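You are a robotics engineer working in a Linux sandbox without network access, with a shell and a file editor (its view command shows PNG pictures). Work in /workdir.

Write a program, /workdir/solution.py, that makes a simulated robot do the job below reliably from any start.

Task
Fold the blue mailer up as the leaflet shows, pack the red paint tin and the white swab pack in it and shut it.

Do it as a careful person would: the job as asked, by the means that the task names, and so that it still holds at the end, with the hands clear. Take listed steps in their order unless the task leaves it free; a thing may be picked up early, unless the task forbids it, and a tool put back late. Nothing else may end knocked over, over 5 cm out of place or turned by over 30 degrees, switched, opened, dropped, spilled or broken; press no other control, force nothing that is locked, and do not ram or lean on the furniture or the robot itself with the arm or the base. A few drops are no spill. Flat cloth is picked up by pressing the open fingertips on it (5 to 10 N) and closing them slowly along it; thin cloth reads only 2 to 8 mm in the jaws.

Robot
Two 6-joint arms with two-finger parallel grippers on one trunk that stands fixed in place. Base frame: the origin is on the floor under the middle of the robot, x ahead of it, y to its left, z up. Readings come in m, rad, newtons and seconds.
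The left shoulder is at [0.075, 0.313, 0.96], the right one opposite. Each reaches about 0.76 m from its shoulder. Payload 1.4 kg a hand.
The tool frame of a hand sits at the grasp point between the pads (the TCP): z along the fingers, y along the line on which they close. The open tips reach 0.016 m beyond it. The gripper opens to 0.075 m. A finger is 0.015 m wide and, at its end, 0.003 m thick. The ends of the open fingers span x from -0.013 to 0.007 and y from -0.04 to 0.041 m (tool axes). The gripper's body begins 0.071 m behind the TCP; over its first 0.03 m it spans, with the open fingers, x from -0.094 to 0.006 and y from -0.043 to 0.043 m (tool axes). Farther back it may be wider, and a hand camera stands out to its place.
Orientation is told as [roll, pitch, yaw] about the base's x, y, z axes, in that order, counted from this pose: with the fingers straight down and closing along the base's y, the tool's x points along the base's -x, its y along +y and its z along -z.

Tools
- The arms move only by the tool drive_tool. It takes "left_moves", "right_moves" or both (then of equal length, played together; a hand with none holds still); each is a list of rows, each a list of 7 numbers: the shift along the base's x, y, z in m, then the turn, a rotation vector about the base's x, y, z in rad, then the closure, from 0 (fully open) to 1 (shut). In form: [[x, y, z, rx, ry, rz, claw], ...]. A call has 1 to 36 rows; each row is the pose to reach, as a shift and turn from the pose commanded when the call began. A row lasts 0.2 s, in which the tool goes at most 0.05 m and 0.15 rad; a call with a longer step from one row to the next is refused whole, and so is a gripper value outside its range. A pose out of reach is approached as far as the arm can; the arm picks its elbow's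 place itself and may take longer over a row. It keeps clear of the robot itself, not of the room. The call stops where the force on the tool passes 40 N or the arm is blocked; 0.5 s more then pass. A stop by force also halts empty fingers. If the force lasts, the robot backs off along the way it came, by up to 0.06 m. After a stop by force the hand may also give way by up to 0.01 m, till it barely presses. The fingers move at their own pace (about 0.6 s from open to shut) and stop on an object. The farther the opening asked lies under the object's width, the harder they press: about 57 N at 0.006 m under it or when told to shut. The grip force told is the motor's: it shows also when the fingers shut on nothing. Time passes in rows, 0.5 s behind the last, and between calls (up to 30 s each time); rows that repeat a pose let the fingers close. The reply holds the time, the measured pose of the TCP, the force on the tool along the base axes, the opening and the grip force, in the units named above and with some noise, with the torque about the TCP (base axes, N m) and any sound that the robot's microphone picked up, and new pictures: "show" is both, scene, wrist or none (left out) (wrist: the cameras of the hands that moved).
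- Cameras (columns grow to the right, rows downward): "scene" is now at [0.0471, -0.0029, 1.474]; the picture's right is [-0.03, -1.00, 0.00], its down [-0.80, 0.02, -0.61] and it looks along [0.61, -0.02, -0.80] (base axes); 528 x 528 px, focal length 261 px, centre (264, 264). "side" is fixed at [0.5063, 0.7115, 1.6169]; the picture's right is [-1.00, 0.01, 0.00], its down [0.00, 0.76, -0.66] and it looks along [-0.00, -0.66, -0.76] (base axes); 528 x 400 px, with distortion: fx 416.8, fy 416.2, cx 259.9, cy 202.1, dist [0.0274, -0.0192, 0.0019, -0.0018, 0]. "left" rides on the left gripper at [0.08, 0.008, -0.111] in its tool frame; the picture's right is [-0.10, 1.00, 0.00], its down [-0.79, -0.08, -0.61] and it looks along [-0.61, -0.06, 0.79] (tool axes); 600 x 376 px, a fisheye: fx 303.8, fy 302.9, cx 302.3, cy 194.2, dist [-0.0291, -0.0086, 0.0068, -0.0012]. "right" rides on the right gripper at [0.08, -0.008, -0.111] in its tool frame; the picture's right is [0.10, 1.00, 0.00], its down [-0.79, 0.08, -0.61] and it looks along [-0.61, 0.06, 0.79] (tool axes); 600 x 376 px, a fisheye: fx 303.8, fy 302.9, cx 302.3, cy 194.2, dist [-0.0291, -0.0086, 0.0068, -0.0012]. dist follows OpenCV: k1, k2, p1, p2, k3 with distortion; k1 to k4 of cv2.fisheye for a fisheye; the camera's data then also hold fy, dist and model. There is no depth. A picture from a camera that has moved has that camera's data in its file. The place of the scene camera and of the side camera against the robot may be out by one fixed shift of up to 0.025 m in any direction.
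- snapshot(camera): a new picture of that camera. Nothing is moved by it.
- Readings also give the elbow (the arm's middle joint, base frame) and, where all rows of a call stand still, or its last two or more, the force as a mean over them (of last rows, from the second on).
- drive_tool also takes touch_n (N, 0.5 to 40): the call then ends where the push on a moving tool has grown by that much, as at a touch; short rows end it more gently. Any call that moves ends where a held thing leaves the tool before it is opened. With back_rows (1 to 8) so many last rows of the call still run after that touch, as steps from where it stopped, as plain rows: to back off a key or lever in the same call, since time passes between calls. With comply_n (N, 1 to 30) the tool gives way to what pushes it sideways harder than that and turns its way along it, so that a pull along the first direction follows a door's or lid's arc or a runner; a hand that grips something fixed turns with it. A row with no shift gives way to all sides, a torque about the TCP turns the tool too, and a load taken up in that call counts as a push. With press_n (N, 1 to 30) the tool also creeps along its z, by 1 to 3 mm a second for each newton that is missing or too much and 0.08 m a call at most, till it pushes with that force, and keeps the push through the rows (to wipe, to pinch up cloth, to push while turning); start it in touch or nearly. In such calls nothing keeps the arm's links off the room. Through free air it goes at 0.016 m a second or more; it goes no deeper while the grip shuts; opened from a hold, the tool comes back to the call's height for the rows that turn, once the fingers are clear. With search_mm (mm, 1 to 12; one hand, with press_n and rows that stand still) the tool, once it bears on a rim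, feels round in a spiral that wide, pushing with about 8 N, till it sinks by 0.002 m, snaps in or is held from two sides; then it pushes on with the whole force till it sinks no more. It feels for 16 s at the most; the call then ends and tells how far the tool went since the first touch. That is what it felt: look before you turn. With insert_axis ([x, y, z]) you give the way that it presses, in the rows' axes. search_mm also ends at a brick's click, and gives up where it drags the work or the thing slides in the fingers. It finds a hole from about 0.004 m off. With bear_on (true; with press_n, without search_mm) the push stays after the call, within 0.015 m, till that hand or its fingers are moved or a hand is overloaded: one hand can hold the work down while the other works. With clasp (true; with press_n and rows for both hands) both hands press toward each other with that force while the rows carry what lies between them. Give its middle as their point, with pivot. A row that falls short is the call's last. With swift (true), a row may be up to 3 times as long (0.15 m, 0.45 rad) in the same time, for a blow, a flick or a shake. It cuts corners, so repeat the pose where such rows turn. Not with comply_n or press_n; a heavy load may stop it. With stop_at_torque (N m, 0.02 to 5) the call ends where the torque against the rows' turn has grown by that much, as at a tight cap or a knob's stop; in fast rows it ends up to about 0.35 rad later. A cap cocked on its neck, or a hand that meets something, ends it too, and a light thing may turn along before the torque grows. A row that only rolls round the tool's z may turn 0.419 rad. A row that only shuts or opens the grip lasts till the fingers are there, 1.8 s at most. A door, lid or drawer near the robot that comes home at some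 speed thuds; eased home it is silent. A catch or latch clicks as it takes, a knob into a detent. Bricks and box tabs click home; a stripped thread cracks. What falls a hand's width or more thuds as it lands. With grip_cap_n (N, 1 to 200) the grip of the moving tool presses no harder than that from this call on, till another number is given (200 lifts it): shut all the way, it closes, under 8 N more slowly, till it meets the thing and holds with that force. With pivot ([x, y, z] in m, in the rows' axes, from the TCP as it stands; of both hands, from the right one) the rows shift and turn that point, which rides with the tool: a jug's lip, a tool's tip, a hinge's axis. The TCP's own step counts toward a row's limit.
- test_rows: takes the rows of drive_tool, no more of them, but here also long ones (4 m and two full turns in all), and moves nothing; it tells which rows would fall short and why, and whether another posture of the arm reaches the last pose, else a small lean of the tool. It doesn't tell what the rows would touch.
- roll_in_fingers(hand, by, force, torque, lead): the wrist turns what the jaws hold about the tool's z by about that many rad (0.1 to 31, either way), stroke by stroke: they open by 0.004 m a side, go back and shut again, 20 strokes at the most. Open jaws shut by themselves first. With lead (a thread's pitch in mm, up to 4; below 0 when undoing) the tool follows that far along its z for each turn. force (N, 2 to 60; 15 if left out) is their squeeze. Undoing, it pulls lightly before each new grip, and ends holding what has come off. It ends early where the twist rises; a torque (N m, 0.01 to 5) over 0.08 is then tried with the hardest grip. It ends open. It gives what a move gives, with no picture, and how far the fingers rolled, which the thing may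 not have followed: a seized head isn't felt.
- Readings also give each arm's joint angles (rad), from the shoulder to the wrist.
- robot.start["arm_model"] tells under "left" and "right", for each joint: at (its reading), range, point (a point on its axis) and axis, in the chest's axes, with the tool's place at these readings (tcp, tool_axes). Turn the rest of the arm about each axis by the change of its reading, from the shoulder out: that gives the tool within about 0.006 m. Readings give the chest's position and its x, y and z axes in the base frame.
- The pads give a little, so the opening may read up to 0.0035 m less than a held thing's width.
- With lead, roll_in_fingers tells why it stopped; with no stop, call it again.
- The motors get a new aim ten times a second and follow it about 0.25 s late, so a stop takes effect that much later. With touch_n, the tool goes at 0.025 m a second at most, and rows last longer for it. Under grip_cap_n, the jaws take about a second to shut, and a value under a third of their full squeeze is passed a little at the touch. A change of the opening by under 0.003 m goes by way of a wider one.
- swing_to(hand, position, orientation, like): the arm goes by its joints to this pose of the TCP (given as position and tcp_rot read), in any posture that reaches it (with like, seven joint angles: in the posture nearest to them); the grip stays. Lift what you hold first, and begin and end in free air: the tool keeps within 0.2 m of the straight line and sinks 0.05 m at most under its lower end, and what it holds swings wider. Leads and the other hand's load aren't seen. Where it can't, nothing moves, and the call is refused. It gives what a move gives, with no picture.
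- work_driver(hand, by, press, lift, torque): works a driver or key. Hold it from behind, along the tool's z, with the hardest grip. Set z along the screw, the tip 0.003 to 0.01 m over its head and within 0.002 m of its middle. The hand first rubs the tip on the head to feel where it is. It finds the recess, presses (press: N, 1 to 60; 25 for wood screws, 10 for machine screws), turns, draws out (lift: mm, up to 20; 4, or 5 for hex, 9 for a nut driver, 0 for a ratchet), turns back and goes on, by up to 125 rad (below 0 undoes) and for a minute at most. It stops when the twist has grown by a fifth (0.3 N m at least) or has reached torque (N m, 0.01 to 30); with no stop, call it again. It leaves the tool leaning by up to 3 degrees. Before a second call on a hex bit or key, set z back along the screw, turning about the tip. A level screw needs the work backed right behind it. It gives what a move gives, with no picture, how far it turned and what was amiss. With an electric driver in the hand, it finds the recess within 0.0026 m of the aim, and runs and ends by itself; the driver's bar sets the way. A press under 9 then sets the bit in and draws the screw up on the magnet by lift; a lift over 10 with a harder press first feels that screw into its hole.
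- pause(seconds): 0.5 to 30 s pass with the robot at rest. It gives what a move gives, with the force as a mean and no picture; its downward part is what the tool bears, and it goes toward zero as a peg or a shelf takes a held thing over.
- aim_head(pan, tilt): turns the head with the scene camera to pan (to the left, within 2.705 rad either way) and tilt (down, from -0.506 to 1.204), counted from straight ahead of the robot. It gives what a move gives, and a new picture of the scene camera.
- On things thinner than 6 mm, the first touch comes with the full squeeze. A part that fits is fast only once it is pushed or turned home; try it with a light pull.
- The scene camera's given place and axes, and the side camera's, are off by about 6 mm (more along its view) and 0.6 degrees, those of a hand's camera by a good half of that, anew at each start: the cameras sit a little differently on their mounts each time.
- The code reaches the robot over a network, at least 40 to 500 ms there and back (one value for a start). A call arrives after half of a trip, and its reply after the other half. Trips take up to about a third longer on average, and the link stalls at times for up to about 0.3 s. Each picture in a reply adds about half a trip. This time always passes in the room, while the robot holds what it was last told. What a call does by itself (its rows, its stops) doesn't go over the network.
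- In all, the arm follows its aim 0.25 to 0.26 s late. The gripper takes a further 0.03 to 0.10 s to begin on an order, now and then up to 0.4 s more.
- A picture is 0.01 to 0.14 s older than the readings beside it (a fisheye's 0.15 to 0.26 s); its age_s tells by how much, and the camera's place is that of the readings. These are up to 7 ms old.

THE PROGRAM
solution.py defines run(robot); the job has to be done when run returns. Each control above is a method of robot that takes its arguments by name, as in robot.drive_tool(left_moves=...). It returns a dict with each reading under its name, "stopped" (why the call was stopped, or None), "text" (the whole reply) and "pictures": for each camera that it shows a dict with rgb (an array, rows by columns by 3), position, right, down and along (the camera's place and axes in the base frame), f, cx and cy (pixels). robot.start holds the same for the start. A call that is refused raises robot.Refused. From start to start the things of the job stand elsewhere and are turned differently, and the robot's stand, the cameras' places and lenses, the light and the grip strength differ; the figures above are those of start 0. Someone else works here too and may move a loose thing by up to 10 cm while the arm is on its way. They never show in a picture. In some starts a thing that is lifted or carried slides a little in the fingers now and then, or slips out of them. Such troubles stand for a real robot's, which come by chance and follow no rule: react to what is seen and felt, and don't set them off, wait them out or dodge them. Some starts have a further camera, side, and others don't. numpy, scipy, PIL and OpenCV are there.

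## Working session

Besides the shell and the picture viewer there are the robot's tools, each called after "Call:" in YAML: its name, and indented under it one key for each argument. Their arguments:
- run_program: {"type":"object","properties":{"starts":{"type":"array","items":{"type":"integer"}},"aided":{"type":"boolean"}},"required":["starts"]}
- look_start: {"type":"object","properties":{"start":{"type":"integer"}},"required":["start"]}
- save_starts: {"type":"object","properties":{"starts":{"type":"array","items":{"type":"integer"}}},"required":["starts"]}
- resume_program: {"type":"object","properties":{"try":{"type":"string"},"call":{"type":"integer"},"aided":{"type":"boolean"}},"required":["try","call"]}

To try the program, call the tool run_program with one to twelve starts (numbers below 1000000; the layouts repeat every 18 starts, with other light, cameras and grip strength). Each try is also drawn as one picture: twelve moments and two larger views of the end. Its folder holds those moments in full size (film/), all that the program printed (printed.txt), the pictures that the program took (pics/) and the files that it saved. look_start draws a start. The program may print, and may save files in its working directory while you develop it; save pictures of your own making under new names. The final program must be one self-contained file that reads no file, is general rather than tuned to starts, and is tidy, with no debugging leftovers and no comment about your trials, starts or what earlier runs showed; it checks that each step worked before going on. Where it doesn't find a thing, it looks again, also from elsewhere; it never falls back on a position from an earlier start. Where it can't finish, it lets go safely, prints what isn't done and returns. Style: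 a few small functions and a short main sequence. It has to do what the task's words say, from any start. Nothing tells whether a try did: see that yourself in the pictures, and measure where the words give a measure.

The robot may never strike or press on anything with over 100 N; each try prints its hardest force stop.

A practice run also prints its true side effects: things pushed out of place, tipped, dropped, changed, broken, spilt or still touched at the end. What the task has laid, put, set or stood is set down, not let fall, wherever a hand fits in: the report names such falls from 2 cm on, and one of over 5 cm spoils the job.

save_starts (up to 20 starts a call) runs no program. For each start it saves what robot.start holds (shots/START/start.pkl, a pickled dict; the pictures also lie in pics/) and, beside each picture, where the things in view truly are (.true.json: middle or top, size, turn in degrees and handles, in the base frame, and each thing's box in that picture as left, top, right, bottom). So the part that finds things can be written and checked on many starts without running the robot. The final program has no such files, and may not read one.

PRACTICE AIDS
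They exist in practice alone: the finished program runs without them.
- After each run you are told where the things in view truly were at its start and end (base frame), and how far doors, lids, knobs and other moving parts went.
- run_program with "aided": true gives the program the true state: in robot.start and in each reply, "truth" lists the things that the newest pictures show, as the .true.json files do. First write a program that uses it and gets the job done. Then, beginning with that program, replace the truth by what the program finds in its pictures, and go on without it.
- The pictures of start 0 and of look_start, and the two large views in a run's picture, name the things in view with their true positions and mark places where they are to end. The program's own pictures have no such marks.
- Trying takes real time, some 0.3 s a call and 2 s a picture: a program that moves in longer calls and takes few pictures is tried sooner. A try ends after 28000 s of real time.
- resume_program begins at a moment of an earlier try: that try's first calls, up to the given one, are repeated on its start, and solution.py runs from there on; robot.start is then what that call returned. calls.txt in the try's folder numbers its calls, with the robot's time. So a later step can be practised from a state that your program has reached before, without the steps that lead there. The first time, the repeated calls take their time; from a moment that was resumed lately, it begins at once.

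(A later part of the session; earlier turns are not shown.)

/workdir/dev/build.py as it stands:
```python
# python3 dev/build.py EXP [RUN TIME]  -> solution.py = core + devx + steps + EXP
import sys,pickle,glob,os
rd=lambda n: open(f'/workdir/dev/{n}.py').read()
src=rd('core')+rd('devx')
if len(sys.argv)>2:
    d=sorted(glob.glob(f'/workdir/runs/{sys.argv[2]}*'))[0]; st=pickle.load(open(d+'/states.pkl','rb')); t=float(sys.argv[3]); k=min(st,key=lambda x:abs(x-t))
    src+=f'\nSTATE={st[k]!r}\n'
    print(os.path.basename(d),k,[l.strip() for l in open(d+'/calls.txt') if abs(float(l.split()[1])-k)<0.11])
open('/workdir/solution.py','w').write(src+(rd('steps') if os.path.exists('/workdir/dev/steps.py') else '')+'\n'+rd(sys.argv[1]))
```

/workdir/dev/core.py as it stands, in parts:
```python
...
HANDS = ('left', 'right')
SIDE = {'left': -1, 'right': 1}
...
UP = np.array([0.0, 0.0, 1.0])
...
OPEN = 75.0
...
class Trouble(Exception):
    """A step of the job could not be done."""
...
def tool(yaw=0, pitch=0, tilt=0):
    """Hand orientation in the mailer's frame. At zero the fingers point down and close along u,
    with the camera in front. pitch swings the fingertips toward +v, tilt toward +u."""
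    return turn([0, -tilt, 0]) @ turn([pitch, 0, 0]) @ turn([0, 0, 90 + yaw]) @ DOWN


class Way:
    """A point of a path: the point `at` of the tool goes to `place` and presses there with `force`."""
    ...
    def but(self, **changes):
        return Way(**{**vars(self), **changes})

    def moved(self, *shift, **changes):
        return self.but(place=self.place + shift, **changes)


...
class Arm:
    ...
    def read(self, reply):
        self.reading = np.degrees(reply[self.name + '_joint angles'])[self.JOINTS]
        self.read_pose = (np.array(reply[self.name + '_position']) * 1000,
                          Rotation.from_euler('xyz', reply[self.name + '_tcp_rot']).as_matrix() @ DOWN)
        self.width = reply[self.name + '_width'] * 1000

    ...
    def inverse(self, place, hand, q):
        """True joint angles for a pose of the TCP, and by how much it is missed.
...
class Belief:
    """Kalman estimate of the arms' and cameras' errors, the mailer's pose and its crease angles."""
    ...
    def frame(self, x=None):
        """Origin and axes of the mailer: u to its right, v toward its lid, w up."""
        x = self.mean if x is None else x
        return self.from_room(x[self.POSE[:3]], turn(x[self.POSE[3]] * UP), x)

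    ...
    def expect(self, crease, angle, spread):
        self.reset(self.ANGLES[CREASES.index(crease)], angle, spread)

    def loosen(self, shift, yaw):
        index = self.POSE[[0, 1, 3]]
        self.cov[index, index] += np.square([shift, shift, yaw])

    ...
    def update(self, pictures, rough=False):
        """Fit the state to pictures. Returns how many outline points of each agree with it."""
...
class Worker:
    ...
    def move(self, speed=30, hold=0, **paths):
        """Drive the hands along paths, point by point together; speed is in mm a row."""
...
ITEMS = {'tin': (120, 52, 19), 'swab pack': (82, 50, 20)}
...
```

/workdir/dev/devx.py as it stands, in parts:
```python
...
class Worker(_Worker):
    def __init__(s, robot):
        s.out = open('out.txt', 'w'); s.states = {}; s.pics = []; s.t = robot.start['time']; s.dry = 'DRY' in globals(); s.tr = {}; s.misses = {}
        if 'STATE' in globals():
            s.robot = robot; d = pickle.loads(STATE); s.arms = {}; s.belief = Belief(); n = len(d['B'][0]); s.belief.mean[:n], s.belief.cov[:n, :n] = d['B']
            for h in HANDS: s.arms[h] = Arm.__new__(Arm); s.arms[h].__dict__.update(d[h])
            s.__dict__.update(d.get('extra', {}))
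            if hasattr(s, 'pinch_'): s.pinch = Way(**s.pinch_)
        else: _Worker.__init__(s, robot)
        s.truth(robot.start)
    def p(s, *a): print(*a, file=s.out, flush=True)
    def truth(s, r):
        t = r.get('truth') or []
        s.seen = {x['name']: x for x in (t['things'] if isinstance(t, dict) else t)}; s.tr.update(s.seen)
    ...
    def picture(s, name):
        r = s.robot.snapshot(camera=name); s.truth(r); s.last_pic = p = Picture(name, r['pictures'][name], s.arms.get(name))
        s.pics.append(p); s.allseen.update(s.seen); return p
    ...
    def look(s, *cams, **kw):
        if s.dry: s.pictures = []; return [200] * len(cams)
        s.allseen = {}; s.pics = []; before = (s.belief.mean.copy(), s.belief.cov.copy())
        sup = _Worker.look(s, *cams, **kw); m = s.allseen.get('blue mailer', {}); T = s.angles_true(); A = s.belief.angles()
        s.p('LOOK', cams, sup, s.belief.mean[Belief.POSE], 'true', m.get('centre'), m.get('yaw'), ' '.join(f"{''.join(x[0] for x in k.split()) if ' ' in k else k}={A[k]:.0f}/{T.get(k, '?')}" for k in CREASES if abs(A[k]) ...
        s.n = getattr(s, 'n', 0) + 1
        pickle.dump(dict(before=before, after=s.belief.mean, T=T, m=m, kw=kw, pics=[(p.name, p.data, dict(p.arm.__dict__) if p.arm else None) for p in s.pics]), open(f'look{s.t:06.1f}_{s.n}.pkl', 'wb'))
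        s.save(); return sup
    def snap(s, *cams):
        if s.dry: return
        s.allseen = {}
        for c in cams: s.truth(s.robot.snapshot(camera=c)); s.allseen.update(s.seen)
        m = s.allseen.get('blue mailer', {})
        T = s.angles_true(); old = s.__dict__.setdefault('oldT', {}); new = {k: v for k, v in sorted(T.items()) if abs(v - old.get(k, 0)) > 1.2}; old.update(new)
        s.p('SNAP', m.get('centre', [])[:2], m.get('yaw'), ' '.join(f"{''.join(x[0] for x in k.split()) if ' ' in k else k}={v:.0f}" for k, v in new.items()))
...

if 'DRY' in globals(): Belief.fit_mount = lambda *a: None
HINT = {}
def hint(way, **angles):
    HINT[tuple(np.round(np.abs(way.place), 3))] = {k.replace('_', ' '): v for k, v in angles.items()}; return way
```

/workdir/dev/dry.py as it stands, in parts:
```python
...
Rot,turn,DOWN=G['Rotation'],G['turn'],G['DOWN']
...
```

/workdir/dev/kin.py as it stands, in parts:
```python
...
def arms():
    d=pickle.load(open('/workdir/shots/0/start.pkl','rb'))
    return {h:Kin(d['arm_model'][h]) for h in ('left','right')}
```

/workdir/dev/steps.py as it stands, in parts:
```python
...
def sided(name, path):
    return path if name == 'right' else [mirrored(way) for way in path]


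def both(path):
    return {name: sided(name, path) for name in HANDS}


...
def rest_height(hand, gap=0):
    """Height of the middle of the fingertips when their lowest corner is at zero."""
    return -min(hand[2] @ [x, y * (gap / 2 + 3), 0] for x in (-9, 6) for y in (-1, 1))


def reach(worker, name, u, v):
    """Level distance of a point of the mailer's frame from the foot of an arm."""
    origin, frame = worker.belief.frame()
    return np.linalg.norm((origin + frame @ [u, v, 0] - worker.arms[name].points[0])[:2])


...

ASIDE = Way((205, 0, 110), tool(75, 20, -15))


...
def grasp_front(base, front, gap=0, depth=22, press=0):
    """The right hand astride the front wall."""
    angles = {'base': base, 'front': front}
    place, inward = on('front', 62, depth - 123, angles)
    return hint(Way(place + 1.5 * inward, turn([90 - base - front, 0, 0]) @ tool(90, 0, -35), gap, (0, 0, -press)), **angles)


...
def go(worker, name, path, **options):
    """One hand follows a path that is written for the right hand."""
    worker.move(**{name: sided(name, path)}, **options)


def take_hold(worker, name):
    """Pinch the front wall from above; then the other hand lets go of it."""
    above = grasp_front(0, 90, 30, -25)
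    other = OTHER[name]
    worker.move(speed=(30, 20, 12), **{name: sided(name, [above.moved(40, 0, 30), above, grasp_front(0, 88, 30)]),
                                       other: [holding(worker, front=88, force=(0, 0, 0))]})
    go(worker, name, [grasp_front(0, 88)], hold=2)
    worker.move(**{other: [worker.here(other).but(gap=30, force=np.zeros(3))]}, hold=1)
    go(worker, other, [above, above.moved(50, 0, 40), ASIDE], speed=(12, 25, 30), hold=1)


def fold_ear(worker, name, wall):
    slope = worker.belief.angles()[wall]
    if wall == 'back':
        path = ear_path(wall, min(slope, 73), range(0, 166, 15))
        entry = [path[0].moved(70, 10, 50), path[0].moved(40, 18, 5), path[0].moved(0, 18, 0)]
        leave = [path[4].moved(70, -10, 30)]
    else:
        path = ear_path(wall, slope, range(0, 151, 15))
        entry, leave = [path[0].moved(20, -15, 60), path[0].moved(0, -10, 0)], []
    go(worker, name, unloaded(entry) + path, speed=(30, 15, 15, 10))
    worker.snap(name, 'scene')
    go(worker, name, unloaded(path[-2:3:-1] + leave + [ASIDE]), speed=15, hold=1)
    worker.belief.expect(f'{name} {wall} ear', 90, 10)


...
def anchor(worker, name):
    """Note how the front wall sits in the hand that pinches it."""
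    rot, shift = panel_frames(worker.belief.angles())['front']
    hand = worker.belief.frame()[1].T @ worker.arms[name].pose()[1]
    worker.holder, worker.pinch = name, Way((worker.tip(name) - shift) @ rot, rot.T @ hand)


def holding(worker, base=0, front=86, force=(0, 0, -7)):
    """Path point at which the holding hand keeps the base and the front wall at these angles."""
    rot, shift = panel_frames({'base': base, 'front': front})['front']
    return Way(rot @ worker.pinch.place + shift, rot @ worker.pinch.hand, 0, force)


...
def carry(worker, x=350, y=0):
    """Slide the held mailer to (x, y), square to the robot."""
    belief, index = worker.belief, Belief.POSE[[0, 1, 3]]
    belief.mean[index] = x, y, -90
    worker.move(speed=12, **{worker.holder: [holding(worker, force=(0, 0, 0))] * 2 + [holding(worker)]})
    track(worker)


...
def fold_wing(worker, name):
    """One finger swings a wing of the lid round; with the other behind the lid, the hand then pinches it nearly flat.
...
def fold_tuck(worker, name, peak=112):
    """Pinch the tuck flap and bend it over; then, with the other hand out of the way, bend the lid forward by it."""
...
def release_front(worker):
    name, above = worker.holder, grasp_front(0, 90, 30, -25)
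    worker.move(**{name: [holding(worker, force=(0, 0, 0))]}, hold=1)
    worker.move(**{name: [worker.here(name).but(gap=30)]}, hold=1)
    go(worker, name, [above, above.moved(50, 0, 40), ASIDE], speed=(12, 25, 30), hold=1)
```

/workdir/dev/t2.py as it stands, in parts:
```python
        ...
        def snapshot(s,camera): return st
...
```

```bash
cd /workdir; cat >> dev/steps.py <<'E'


def reachable(worker, name, way):
    """Whether a hand gets to a path point, with its camera clear of the robot's trunk."""
    (origin, frame), arm = worker.belief.frame(), worker.arms[name]
    place, hand = origin + frame @ (way.place - way.hand @ way.at), frame @ way.hand
    nearest = min((place + hand @ [100, y, z])[0] for y in (-26, 26) for z in (-100, -140))
    return nearest > 180 and arm.inverse(place, hand, arm.goal)[1] < 3


def item_grasp(spot, height, lean=0, tilt=0, along=0, gap=OPEN):
    """The hand astride an item at spot (u, v, direction), `along` from its middle toward the hand's camera."""
    spin = turn((spot[2] - 90) * UP)
    hand = spin @ tool(0, lean, tilt)
    return Way([*spot[:2], height + 3.5 + rest_height(hand, 62)] + spin @ [0, -along, 0], hand, gap)


def hover(way):
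    return way.moved(*(35 * UP - 35 * way.hand[:, 2]))


def plan_grasp(worker, name, item, spot):
    """The most upright grasp within reach: the item's spot as the hand will take it, the lean, the tilt and `along`."""
    choices = [(flip + skew, lean, tilt, along, abs(lean) / 10 + abs(tilt) / 4 + abs(skew) / 7 + along / 20)
               for flip in (0, 180) for skew in (0, -15, 15) for lean in (0, -10, -20, 10, 20, 30, 40, 48)
               for tilt in (0, -10, 10) for along in (0, ITEMS[item][0] / 5)]
    for swing, *grip, _ in sorted(choices, key=lambda choice: choice[-1]):
        way = item_grasp(np.add(spot, [0, 0, swing]), 0, *grip)
        if reachable(worker, name, way) and reachable(worker, name, hover(way)):
            return way, grip
    raise Trouble(f'the {item} lies out of reach')


def lookout(name, u=250, v=70):
    return sided(name, [Way((u, v, 120), tool(20, 15, 0), OPEN)])


def locate(worker, item, name):
    """Where an item lies on the desk; if the head camera does not show it, look again from elsewhere."""
    for view in (None, (250, 70), (190, 20), (300, 150)):
        if view:
            worker.move(**{name: lookout(name, *view)}, hold=1)
        for camera in ('scene', *[name] * bool(view)):
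            spot = find_item(worker.belief, worker.picture(camera), item)
            if spot:
                return spot
    raise Trouble(f'the {item} is not to be seen')


def pick(worker, name, item):
    """Take an item from the desk, checking from close above that it still lies where it was seen.
    Returns how the hand holds it."""
    spot = None
    for _ in range(6):
        if not spot:
            spot = locate(worker, item, name)
            worker.move(**{name: lookout(name)})
        way, grip = plan_grasp(worker, name, item, spot)
        worker.move(**{name: [hover(way)]}, hold=1)
        guess, spot = spot, find_item(worker.belief, worker.picture(name), item)
        worker.p('ITEM', item, np.array(guess), np.array(spot or 0.0), grip)
        if not spot or np.hypot(*np.subtract(spot, guess)[:2]) > 25 or abs((spot[2] - guess[2] + 90) % 180 - 90) > 20:
            continue
        way, grip = plan_grasp(worker, name, item, spot)
        worker.move(speed=(20, 10), **{name: [way.moved(0, 0, 30), way]})
        worker.move(**{name: [way.but(gap=0)]}, hold=4, grip_cap_n=25)
        worker.move(speed=10, **{name: [way.moved(0, 0, 18, gap=0)]})
        if holds(worker, name, item):
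            return grip
        worker.move(speed=10, **{name: [way.but(gap=worker.arms[name].gap), way, way, hover(way)]}, grip_cap_n=200)
        spot = None
    raise Trouble(f'the {item} cannot be picked up')


def holds(worker, name, item):
    return abs(worker.arms[name].width - ITEMS[item][1]) < 7


def put(worker, name, item, way, route):
    """Carry the item along a route, set it down and draw the hand up. Returns whether it was still held."""
    worker.move(speed=20, **{name: [point.but(gap=0) for point in route]}, hold=1)
    if holds(worker, name, item):
        worker.move(speed=(10, 4), **{name: [way.moved(0, 0, w, gap=0) for w in (6, -2)]}, hold=1)
    held, here = holds(worker, name, item), worker.here(name).but(gap=ITEMS[item][1] + 10)
    worker.move(**{name: [here]}, hold=2, grip_cap_n=200)
    worker.move(speed=(12, 25), **{name: [here.moved(0, 0, 25), here.but(place=[*here.place[:2], 110])]})
    return held


def park(worker, name, item):
    """Lay an item beside the mailer, where no hand passes low and it is easy to reach."""
    lean, _, along = pick(worker, name, item)
    way = item_grasp((SIDE[name] * 315, 125, 90), 0, max(lean, 0), 0, along)
    return put(worker, name, item, way, [way.moved(0, 0, 20)])


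def pack(worker, name, item, height):
    """Lay an item lengthwise in the mailer, at this height."""
    for _ in range(4):
        lean, _, along = pick(worker, name, item)
        if not -10 <= lean <= 20:
            way = item_grasp((SIDE[name] * 260, 60, 90), 0, max(lean, 0), 0, along)
            put(worker, name, item, way, [way.moved(0, 0, 20)])
            continue
        way = item_grasp((0, 2, 90 + 90 * SIDE[name]), height, lean, 0, along)
        beside = item_grasp((SIDE[name] * 215, 20, 90 + 30 * SIDE[name]), 0, lean, 0, along)
        held = put(worker, name, item, way, [beside.moved(0, 0, 20), beside.moved(0, 0, 82), way.moved(0, 0, 82 - height)])
        worker.snap(name, 'scene')
        go(worker, name, [ASIDE], hold=1)
        if held:
            return
    raise Trouble(f'the {item} is not in the mailer')
E
python3 - <<'E'
s=open('/workdir/dev/steps.py').read()
old=s[s.index('def take_hold'):s.index('def fold_ear')]
new='''def take_hold(worker, name):
    """Pinch the front wall from above; then the other hand, if it holds the wall, lets go."""
    above = grasp_front(0, 90, 30, -25)
    paths = {name: sided(name, [above.moved(40, 0, 30), above, grasp_front(0, 88, 30)])}
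    if worker.holder:
        paths[worker.holder] = [holding(worker, front=88, force=(0, 0, 0))]
    worker.move(speed=(30, 20, 12), **paths)
    go(worker, name, [grasp_front(0, 88)], hold=2)
    if worker.holder:
        release_front(worker)


'''
s=s.replace(old,new)
s=s.replace('''    worker.move(**{name: [holding(worker, force=(0, 0, 0))]}, hold=1)
    worker.move(**{name: [worker.here(name).but(gap=30)]}, hold=1)
    go(worker, name, [above, above.moved(50, 0, 40), ASIDE], speed=(12, 25, 30), hold=1)''','''    if worker.arms[name].force.any():
        worker.move(**{name: [holding(worker, force=(0, 0, 0))]}, hold=1)
    worker.move(**{name: [worker.here(name).but(gap=30)]}, hold=1)
    go(worker, name, [above, above.moved(50, 0, 40), ASIDE], speed=(12, 25, 30), hold=1)
    worker.holder = None''')
open('/workdir/dev/steps.py','w').write(s)
s=open('/workdir/dev/devx.py').read()
s=s.replace("        r = s.robot.snapshot(camera=name); s.truth(r)","        if s.dry: return None\n        r = s.robot.snapshot(camera=name); s.truth(r)")
s+='''
if 'DRY' in globals():
    SPOTS = {}
    def find_item(belief, picture, item, height=0):
        o, f = belief.frame(); p, yaw = SPOTS[item]; q = (p - o) @ f
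        return q[0], q[1], yaw - belief.mean[Belief.POSE[3]]
'''
s=s.replace("        s.truth(robot.start)\n","        s.truth(robot.start)\n        if not hasattr(s, 'holder'): s.holder = None\n        if s.dry: SPOTS.update({k: (np.array(s.tr[n]['centre']) * 1000, s.tr[n]['yaw']) for k, n in (('tin', 'red paint tin'), ('swab pack', 'white swab pack'))})\n")
open('/workdir/dev/devx.py','w').write(s)
E
cat > dev/e28.py <<'E'
def run(robot):
    w=Worker(robot); B=w.belief
    B.expect('back',86,2)
    if w.dry:
        global holds; holds=lambda *a: True
        for k,a in {'front':88,'left front ear':90,'left back ear':90,'right front ear':90,'right back ear':90,'right wing':12}.items(): B.expect(k,a,1)
        for n in HANDS:
            for k,a in {' outer':90,' top':82,' inner':97}.items(): B.expect(n+k,a,3)
        w.move(right=[ASIDE], left=sided('left',[grasp_front(0,88)])); anchor(w,'left')
    carry(w,380); release_front(w); B.loosen(3,1); w.look('left','right','scene')
    pack(w,'left','tin',3); pack(w,'right','swab pack',22)
    B.loosen(3,1); w.look('left','right','scene')
    take_hold(w,'left'); B.loosen(3,2); w.look('right','scene'); anchor(w,'left'); carry(w,380)
    fold_wing(w,'right'); w.look('right','scene')
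    take_hold(w,'right'); B.loosen(3,2); w.look('left','scene'); anchor(w,'right'); carry(w,380)
    fold_wing(w,'left'); w.look('left','scene')
    fold_tuck(w,'left'); B.loosen(8,3); w.look('left','scene',rough=True)
E
python3 dev/build.py e28 059 376.7; python3 dev/dry.py 10 c x=350 | cut -c1-170 | head -40
```

```text
059_start10 376.7 ['173 376.7 s drive_tool']
time 125
leg 16 {'l': [-215, 20, 24]} {} [l body/left wing -13]
leg 17 {'l': [-215, 20, 86]} {} [l body/left wing -13]
leg 18 {'l': [0, 2, 86]} {} [l finger/left wing -13] [l body/left wing -2] [l finger/lid -13] [l body/lid -13] [l body/tuck -13] [hands 35]
leg 19 {'l': [0, 2, 12]} {} [hands 36]
leg 23 {'l': [-0, 2, 110]} {} [hands 34]
leg 31 {'r': [215, 20, 25]} {} [r body/right wing -6]
leg 32 {'r': [215, 20, 87]} {} [r body/right wing -8]
leg 33 {'r': [0, 2, 87]} {} [r joint2 0] [r finger/right wing -13] [r body/lid -13] [r body/tuck -13] [r body/right wing -13] [r finger/lid -13] [hands 21]
leg 34 {'r': [0, 2, 33]} {} [r joint2 7] [hands 17]
leg 35 {'r': [0, 2, 25]} {} [r joint2 8] [hands 16]
leg 36 {'r': [0, 2, 25]} {} [r joint2 8] [hands 16]
leg 37 {'r': [0, 2, 50]} {} [r joint2 6] [hands 17]
leg 38 {'r': [0, 2, 110]} {} [r joint2 -0] [hands 12]
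t=57.8 R 5,-3,112 e 0,0,0 F 0,0,0 w60 MISS 9
leg 51 {'r': [135, 36, 134], 'l': [-62, -62, 43]} {'right wing': 15, 'lid': 15} [r tip/right wing -5]
leg 52 {'r': [131, 19, 129], 'l': [-62, -62, 43]} {'right wing': 30, 'lid': 19} [r tip/right wing -4]
leg 53 {'r': [123, 11, 127], 'l': [-62, -62, 43]} {'right wing': 45, 'lid': 18} [r tip/right wing -5]
leg 54 {'r': [113, 6, 127], 'l': [-62, -62, 43]} {'right wing': 60, 'lid': 16} [r tip/right wing -5]
leg 55 {'r': [98, 4, 129], 'l': [-62, -62, 43]} {'right wing': 80, 'lid': 12} [r tip/right wing -4]
leg 56 {'r': [82, 7, 132], 'l': [-62, -62, 43]} {'right wing': 100, 'lid': 9} [r tip/right wing -3]
leg 58 {'r': [60, 22, 137], 'l': [-62, -62, 43]} {'right wing': 130, 'lid': 4} [r tip/right wing -13]
leg 59 {'r': [51, 32, 138], 'l': [-62, -62, 43]} {'right wing': 145, 'lid': 2} [r tip/right wing -13] [r finger/lid -5] [r finger/tuck -6] [r finger/right wing -4] [r tip
leg 60 {'r': [45, 41, 138], 'l': [-62, -62, 43]} {'right wing': 158, 'lid': 2} [r tip/lid -5] [r tip/right wing -13] [r finger/lid -5] [r finger/tuck -6] [r finger/right 
leg 61 {'r': [42, 50, 138], 'l': [-62, -62, 43]} {'right wing': 170, 'lid': 2} [r tip/lid -5] [r tip/right wing -11] [r finger/lid -5] [r finger/tuck -6] [r finger/right 
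leg 62 {'r': [42, -4, 138]} {} [r finger/lid -2] [r finger/tuck -4] [r finger/right wing -11]
leg 63 {'r': [122, -4, 153]} {} [r finger/tuck -2]
leg 81 {'l': [-131, 19, 129], 'r': [62, -62, 43]} {'left wing': 30, 'lid': 19} [r body/right wing 0]
leg 82 {'l': [-123, 11, 127], 'r': [62, -62, 43]} {'left wing': 45, 'lid': 18} [r body/right wing 1]
leg 83 {'l': [-113, 6, 127], 'r': [62, -62, 43]} {'left wing': 60, 'lid': 16} [r body/right wing 3]
leg 85 {'l': [-82, 7, 132], 'r': [62, -62, 43]} {'left wing': 100, 'lid': 9} [l tip/left wing -3]
leg 86 {'l': [-70, 13, 135], 'r': [62, -62, 43]} {'left wing': 115, 'lid': 6} [l tip/left wing -4]
leg 87 {'l': [-60, 22, 137], 'r': [62, -62, 43]} {'left wing': 130, 'lid': 4} [l tip/left wing -12]
leg 88 {'l': [-51, 32, 138], 'r': [62, -62, 43]} {'left wing': 145, 'lid': 2} [l tip/left wing -13] [l finger/left wing -13]
leg 89 {'l': [-45, 41, 138], 'r': [62, -62, 43]} {'left wing': 158, 'lid': 2} [l tip/left wing -13] [l finger/left wing -13]
leg 90 {'l': [-42, 50, 138], 'r': [62, -62, 43]} {'left wing': 170, 'lid': 2} [l tip/lid -10] [l tip/left wing -12] [l finger/lid -10] [l finger/tuck -6] [l finger/left w
leg 91 {'l': [-42, -4, 138]} {} [l finger/left wing -5]
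leg 97 {'l': [-55, 59, 220]} {'lid': 3, 'tuck': 0} [l tip/tuck -8] [l finger/tuck -9]
leg 98 {'l': [-55, 68, 219], 'r': [62, -62, 43]} {'lid': -4, 'tuck': 15} [l tip/tuck -8] [l finger/tuck -9]
leg 99 {'l': [-55, 70, 216], 'r': [62, -62, 43]} {'lid': -9, 'tuck': 31} [l tip/tuck -8] [l finger/tuck -9]
```

```bash
cd /workdir; python3 - <<'E'
s=open('/workdir/dev/steps.py').read()
s=s.replace("abs(lean) / 10 + abs(tilt) / 4","abs(lean - 12) / 10 + abs(tilt) / 4").replace("for lean in (0, -10, -20, 10, 20, 30, 40, 48)","for lean in (-20, -10, 0, 12, 22, 31, 40, 48)")
s=s.replace("if not -10 <= lean <= 20:","if not 0 <= lean < 35:")
s=s.replace("item_grasp((SIDE[name] * 215, 20, 90 + 30 * SIDE[name]), 0, lean, 0, along)","item_grasp((SIDE[name] * 215, -5, 90 + 80 * SIDE[name]), 0, lean, 0, along)")
s=s.replace("""        worker.snap(name, 'scene')
        go(worker, name, [ASIDE], hold=1)
        if held:""","""        worker.snap(name, 'scene')
        go(worker, name, [ASIDE, AWAY], hold=1)
        if held:""")
s=s.replace("ASIDE = Way((205, 0, 110), tool(75, 20, -15))","ASIDE = Way((205, 0, 110), tool(75, 20, -15))\nAWAY = Way((270, 20, 125), tool(50, 20, -10), OPEN)")
open('/workdir/dev/steps.py','w').write(s)
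s=open('/workdir/dev/e28.py').read()
s=s.replace("    pack(w,'left'","    w.move(**both([AWAY])); pack(w,'left'")
open('/workdir/dev/e28.py','w').write(s)
E
python3 dev/build.py e28 059 376.7; python3 dev/dry.py 10 c x=350 | cut -c1-170 | head -8
```

```text
059_start10 376.7 ['173 376.7 s drive_tool']Traceback (most recent call last):
  File "/workdir/dev/dry.py", line 74, in <module>
    r=R(int(sys.argv[1])); G['run'](r); print('time',round(r.t))
                           ~~~~~~~~^^^
  File "<string>", line 1290, in run
  File "<string>", line 1278, in pack
Trouble: the swab pack is not in the mailer
```

```bash
cd /workdir; sed -i 's/0, max(lean, 0), 0, along)/0, lean, 0, along)/' dev/steps.py
python3 - <<'E'
s=open('/workdir/dev/steps.py').read()
s=s.replace("""    held, here = holds(""","""    if worker.dry: o, f = worker.belief.frame(); SPOTS[item] = (o + f @ way.place, np.degrees(np.arctan2(*(f @ way.hand[:, 0])[1::-1])))
    held, here = holds(""")
open('/workdir/dev/steps.py','w').write(s)
E
python3 dev/build.py e28 059 376.7; python3 dev/dry.py 10 c x=350 | cut -c1-170 | head -8
```

```text
059_start10 376.7 ['173 376.7 s drive_tool']
time 145
leg 66 {'r': [135, 36, 134], 'l': [-62, -62, 43]} {'right wing': 15, 'lid': 15} [r tip/right wing -5]
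leg 67 {'r': [131, 19, 129], 'l': [-62, -62, 43]} {'right wing': 30, 'lid': 19} [r tip/right wing -4]
leg 68 {'r': [123, 11, 127], 'l': [-62, -62, 43]} {'right wing': 45, 'lid': 18} [r tip/right wing -5]
leg 69 {'r': [113, 6, 127], 'l': [-62, -62, 43]} {'right wing': 60, 'lid': 16} [r tip/right wing -5]
leg 70 {'r': [98, 4, 129], 'l': [-62, -62, 43]} {'right wing': 80, 'lid': 12} [r tip/right wing -4]
leg 71 {'r': [82, 7, 132], 'l': [-62, -62, 43]} {'right wing': 100, 'lid': 9} [r tip/right wing -3]
leg 73 {'r': [60, 22, 137], 'l': [-62, -62, 43]} {'right wing': 130, 'lid': 4} [r tip/right wing -13]
```

Call:
resume_program:
  try: "059_start10"
  call: 173
  aided: true

```text
start 10: the program ran to its end; ended at 553 s after 90 calls; force stops 0; side effects: kit box front is still touched; picture: runs/062_start10/film.png
truly, at the start (base frame, m): blue mailer middle [0.344, -0.004, 0.741], turned -76.0 degrees; red paint tin middle [0.382, 0.308, 0.749], turned 156.0 degrees; blue mailer inside top [0.348, -0.003, 0.743], turned -76.0 degrees; white swab pack middle [0.27, -0.332, 0.75], turned -10.0 degrees; blue mailer right wall top middle [0.385, -0.166, 0.741], turned to 0.0 degrees (shut 90.0, open 0.0); blue mailer right inner wall middle [0.394, -0.2, 0.741], turned to 0.0 degrees (shut 90.0, open 0.0); blue mailer right outer wall middle [0.376, -0.131, 0.741], turned to -0.0 degrees (shut 90.0, open 0.0); blue mailer right front ear middle [0.287, -0.144, 0.741], turned to -0.0 degrees (shut 90.0, open 0.0); blue mailer right back ear middle [0.461, -0.1, 0.741], turned to 0.0 degrees (shut 90.0, open 0.0); blue mailer left front ear middle [0.227, 0.091, 0.741], turned to -0.0 degrees (shut 90.0, open 0.0); blue mailer left outer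 wall middle [0.312, 0.123, 0.741], turned to -0.0 degrees (shut 90.0, open 0.0); blue mailer left wall top middle [0.303, 0.157, 0.741], turned to 0.0 degrees (shut 90.0, open 0.0); blue mailer front wall middle [0.256, -0.027, 0.741], turned to 0.0 degrees (shut 90.0, open 0.0); blue mailer left inner wall middle [0.294, 0.192, 0.741], turned to 0.0 degrees (shut 90.0, open 0.0); blue mailer left back ear middle [0.402, 0.135, 0.741], turned to 0.0 degrees (shut 90.0, open 0.0); blue mailer back wall middle [0.433, 0.018, 0.741], turned to -0.0 degrees (shut 90.0, open 0.0)
truly, at the end (base frame, m): blue mailer middle [0.375, -0.005, 0.741], turned -91.0 degrees; red paint tin middle [0.374, 0.002, 0.752], turned 88.0 degrees; blue mailer inside top [0.379, -0.005, 0.743], turned -91.0 degrees; white swab pack middle [0.37, -0.006, 0.772], turned 87.0 degrees; blue mailer right front ear middle [0.337, -0.1, 0.775], turned to 89.5 degrees (shut 90.0, open 0.0); blue mailer right inner wall middle [0.373, -0.097, 0.776], turned to 98.3 degrees (shut 90.0, open 0.0); blue mailer right wall top middle [0.373, -0.1, 0.807], turned to 81.0 degrees (shut 90.0, open 0.0); blue mailer right outer wall middle [0.373, -0.104, 0.774], turned to 89.6 degrees (shut 90.0, open 0.0); blue mailer front wall middle [0.312, -0.004, 0.774], turned to 83.6 degrees (shut 90.0, open 0.0); blue mailer right back ear middle [0.408, -0.101, 0.775], turned to 89.5 degrees (shut 90.0, open 0.0); blue mailer left wall top middle [0.376, 0.09, 0.807], turned to 78.5 degrees (shut 90.0, open 0.0); blue mailer left lid wing middle [0.418, 0.079, 0.865], turned to 94.3 degrees (shut 90.0, open 0.0); blue mailer left outer wall middle [0.376, 0.093, 0.774], turned to 89.6 degrees (shut 90.0,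 open 0.0); blue mailer back wall middle [0.436, -0.006, 0.774], turned to 85.7 degrees (shut 90.0, open 0.0); blue mailer right lid wing middle [0.432, -0.116, 0.865], turned to 19.3 degrees (shut 90.0, open 0.0); blue mailer left front ear middle [0.34, 0.09, 0.775], turned to 89.5 degrees (shut 90.0, open 0.0)
truly, parts that move: blue mailer right wall top turns from 90 (shut) to 0 (open) degrees: 0 at the start, 0 to 81.5 on the way, 81 at the end; blue mailer right inner wall turns from 90 (shut) to 0 (open) degrees: 0 at the start, 0 to 98.3 on the way, 98.3 at the end; blue mailer right outer wall turns from 90 (shut) to 0 (open) degrees: -0 at the start, -0 to 89.6 on the way, 89.6 at the end; blue mailer right front ear turns from 90 (shut) to 0 (open) degrees: -0 at the start, -0 to 89.5 on the way, 89.5 at the end; blue mailer right back ear turns from 90 (shut) to 0 (open) degrees: 0 at the start, 0 to 89.8 on the way, 89.5 at the end; blue mailer left front ear turns from 90 (shut) to 0 (open) degrees: -0 at the start, -0 to 89.5 on the way, 89.5 at the end; blue mailer left outer wall turns from 90 (shut) to 0 (open) degrees: -0 at the start, -0 to 89.7 on the way, 89.6 at the end; blue mailer left wall top turns from 90 (shut) to 0 (open) degrees: 0 at the start, 0 to 79.6 on the way, 78.5 at the end
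```

```bash
cd /workdir; cat $(ls -d runs/* | tail -1)/out.txt | cut -c1-170; python3 dev/mon.py last 6 0.5 scene@: 
```

```text
t=379.0 L -61,-67,40 e 0,-2,-2 F -1,2,-10 w2
TRACK [377.3  -0.2 741.4 -90.4]
t=380.8 L -61,-65,40 e -1,-1,-1 F -2,-2,1 w2
t=382.2 L -61,-65,40 e -1,-1,-1 F -1,-2,1 w30
t=386.0 L -206,0,109 e -1,0,-1 F 0,-1,-2 w0
LOOK ('left', 'right', 'scene') [67, 93, 329] [372.9  -0.1 741.4 -90.1] true [0.365, -0.001, 0.741] -91.0 front=88/? back=84/? lfe=77/89.5 lbe=92/89.5 lo=89/89.6 lt=82/79
t=391.2 L -271,19,123 e -1,0,-2 F 0,1,1 w75 R 273,19,123 e 3,-1,-2 F 0,3,1 w75
t=394.3 L -252,70,120 e -2,0,0 F 1,5,1 w75
t=396.3 L -310,9,74 e 1,0,0 F -1,-3,1 w75
ITEM tin [-308.3   15.5   67.4] [-307.5   17.9   66.8] [12, 0, 0]
t=399.3 L -307,17,4 e 0,-1,0 F 0,-1,-1 w75
t=402.5 L -307,17,4 e 1,-1,-1 F 0,0,-2 w52
t=403.9 L -306,14,20 e 1,-4,-3 F 1,2,3 w52
t=410.0 L -1,1,85 e -1,-1,-2 F 4,2,1 w52
t=413.3 L 0,1,8 e 0,-1,2 F 0,0,-1 w52
   >>  ['the left forearm leant on something, up to 6 N']
t=414.9 L 0,1,6 e 0,-1,1 F 1,0,-1 w62
t=417.4 L -2,1,108 e -2,-1,-2 F -2,-2,2 w62
SNAP [0.369, -0.004] -89.0 back=86 front=87 lbe=90 lfe=90 li=100 lo=90 lt=80 lid=-2 ri=98 rt=82
t=422.2 L -269,19,123 e 1,0,-2 F 0,3,0 w75
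t=425.0 R 253,70,119 e 3,0,-1 F -2,5,1 w75
t=427.6 R 334,-88,73 e 2,0,-1 F 0,-2,0 w75
ITEM swab pack [331.8 -88.7  79.7] [331.  -87.4  80.2] [0, 0, 0]
t=430.9 R 332,-89,2 e 1,-2,-2 F 0,0,-1 w75
t=434.3 R 331,-90,0 e 0,-3,-3 F -1,-1,0 w49
t=435.7 R 332,-86,21 e 1,2,0 F 0,0,2 w49
t=442.9 R 1,-1,84 e 1,-3,-1 F -3,3,2 w49
t=446.1 R 0,0,24 e 0,-2,1 F 0,1,-3 w49
t=447.7 R 0,0,23 e 0,-2,-1 F -1,1,-1 w60
t=450.0 R 1,0,108 e 1,-2,-2 F 5,-5,0 w60
SNAP [0.369, -0.004] -89.0 rfe=90 ro=90 rw=13
t=454.9 R 271,20,123 e 1,-1,-2 F 0,2,0 w75
LOOK ('left', 'right', 'scene') [109, 84, 336] [376.7  -2.6 741.2 -88.7] true [0.369, -0.004, 0.741] -89.0 front=88/? back=84/? lfe=77/89.5 lbe=92/? lo=89/89.6 lt=82/79.6
t=462.3 L -62,-60,43 e 0,0,-1 F 0,-2,-2 w30
t=464.1 L -62,-60,43 e 0,0,0 F 0,0,-2 w3
LOOK ('right', 'scene') [110, 245] [378.9  -2.6 741.1 -90.8] true [0.371, -0.004, 0.742] -89.0 front=88/86.8 back=84/86.1 lfe=77/89.5 lbe=92/? lo=89/89.6 lt=82/79.5 li=97
t=468.4 L -59,-65,44 e 1,1,1 F -1,-3,-8 w3
TRACK [381.6  -1.8 741.1 -90.2]
t=472.2 R 137,84,134 e 2,-1,-4 F 1,3,1 w66
t=474.9 R 129,7,124 e -2,-12,-5 F -1,-4,1 w66 L e 0,0,0
SNAP [0.372, -0.003] -89.0 rbe=90 rw=19
t=477.5 R 110,-1,125 e -3,-7,-2 F -2,-5,1 w66 L e 1,-1,0
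SNAP [0.372, -0.003] -89.0 
t=480.4 R 66,18,141 e -4,5,6 F 0,-1,0 w55 L e 1,-1,1
SNAP [0.372, -0.003] -89.0 lid=2
t=483.7 R 45,55,138 e 2,4,0 F -1,4,0 w11 L e 0,-1,0
SNAP [0.372, -0.003] -89.0 
t=489.1 R 207,1,140 e 2,0,0 F 0,-3,0 w0
LOOK ('right', 'scene') [129, 222] [379.3  -2.3 741.  -88.7] true [0.372, -0.003, 0.741] -89.0 front=88/85.8 back=87/86.1 lfe=77/89.5 lbe=92/? lo=89/89.6 lt=82/79.5 li=97
t=494.7 R 63,-60,42 e 2,0,-1 F 0,-3,-3 w30 L e 1,2,2
t=496.5 R 64,-58,41 e 2,2,-2 F -1,1,-2 w2
t=498.1 L -59,-64,45 e 1,1,2 F 3,0,0 w30
t=501.8 L -206,-1,109 e -1,-1,-1 F 0,0,-2 w0
LOOK ('left', 'scene') [65, 264] [381.   -4.7 741.  -88.1] true [0.373, -0.006, 0.742] -89.0 front=88/85.9 back=87/86.1 lfe=77/89.5 lbe=92/? lo=89/89.6 lt=82/79.5 li=97/9
t=506.1 R 63,-62,40 e 3,0,-1 F -2,0,-14 w2
TRACK [380.8  -3.5 741.  -90.2]
t=509.6 L -135,83,134 e 0,-1,-4 F 2,-7,1 w66
t=512.2 L -130,17,129 e 1,-2,0 F 2,-6,0 w66 R e 1,0,-1
SNAP [0.369, -0.003] -90.0 back=91 front=85 lw=31
t=514.7 L -112,4,126 e 1,-1,-1 F 1,-1,0 w66 R e 0,-1,-1
SNAP [0.369, -0.003] -90.0 lw=62 lid=8
t=517.6 L -70,17,133 e 0,4,-2 F 3,-2,2 w54 R e -1,-1,-1
SNAP [0.37, -0.004] -91.0 lw=119 lid=-1
t=520.8 L -46,49,137 e -4,-2,-2 F 2,4,-1 w11 R e 1,1,-1
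SNAP [0.371, -0.005] -91.0 lw=169 lid=-3
t=526.4 L -206,0,140 e -1,0,0 F -1,-2,0 w0
LOOK ('left', 'scene') [77, 227] [378.2  -3.5 740.8 -90.1] true [0.371, -0.004, 0.741] -91.0 front=88/84.8 back=88/90.8 lid=3/-1.5 lfe=77/? lbe=92/? lw=95/94.3 lo=89/89.7
t=532.5 L -55,59,221 e 0,0,0 F 1,-1,-1 w60
t=534.5 L -55,58,219 e 0,-1,-2 F 2,1,-2 w2
SNAP [0.371, -0.004] -91.0 lw=94 lid=-1
t=540.0 L -52,86,177 e 3,-2,8 F 1,2,-5 w2 R e 1,5,-1
SNAP [0.377, -0.007] -92.0 back=83 front=84 lid=-19 tuck=104
t=544.8 L -56,16,199 e -1,2,2 F 1,-1,-2 w2 R e 1,4,-1
SNAP [0.375, -0.005] -91.0 back=86 lid=13 tuck=57
t=551.2 L -206,-2,109 e -1,-2,-1 F 2,1,-1 w0
LOOK ('left', 'scene') [79, 259] [379.9  -3.7 740.8 -91. ] true [0.375, -0.005, 0.741] -91.0 front=88/83.6 back=88/85.7 lid=-3/? tuck=57/? lfe=78/89.5 lbe=92/? lw=95/94.3
```

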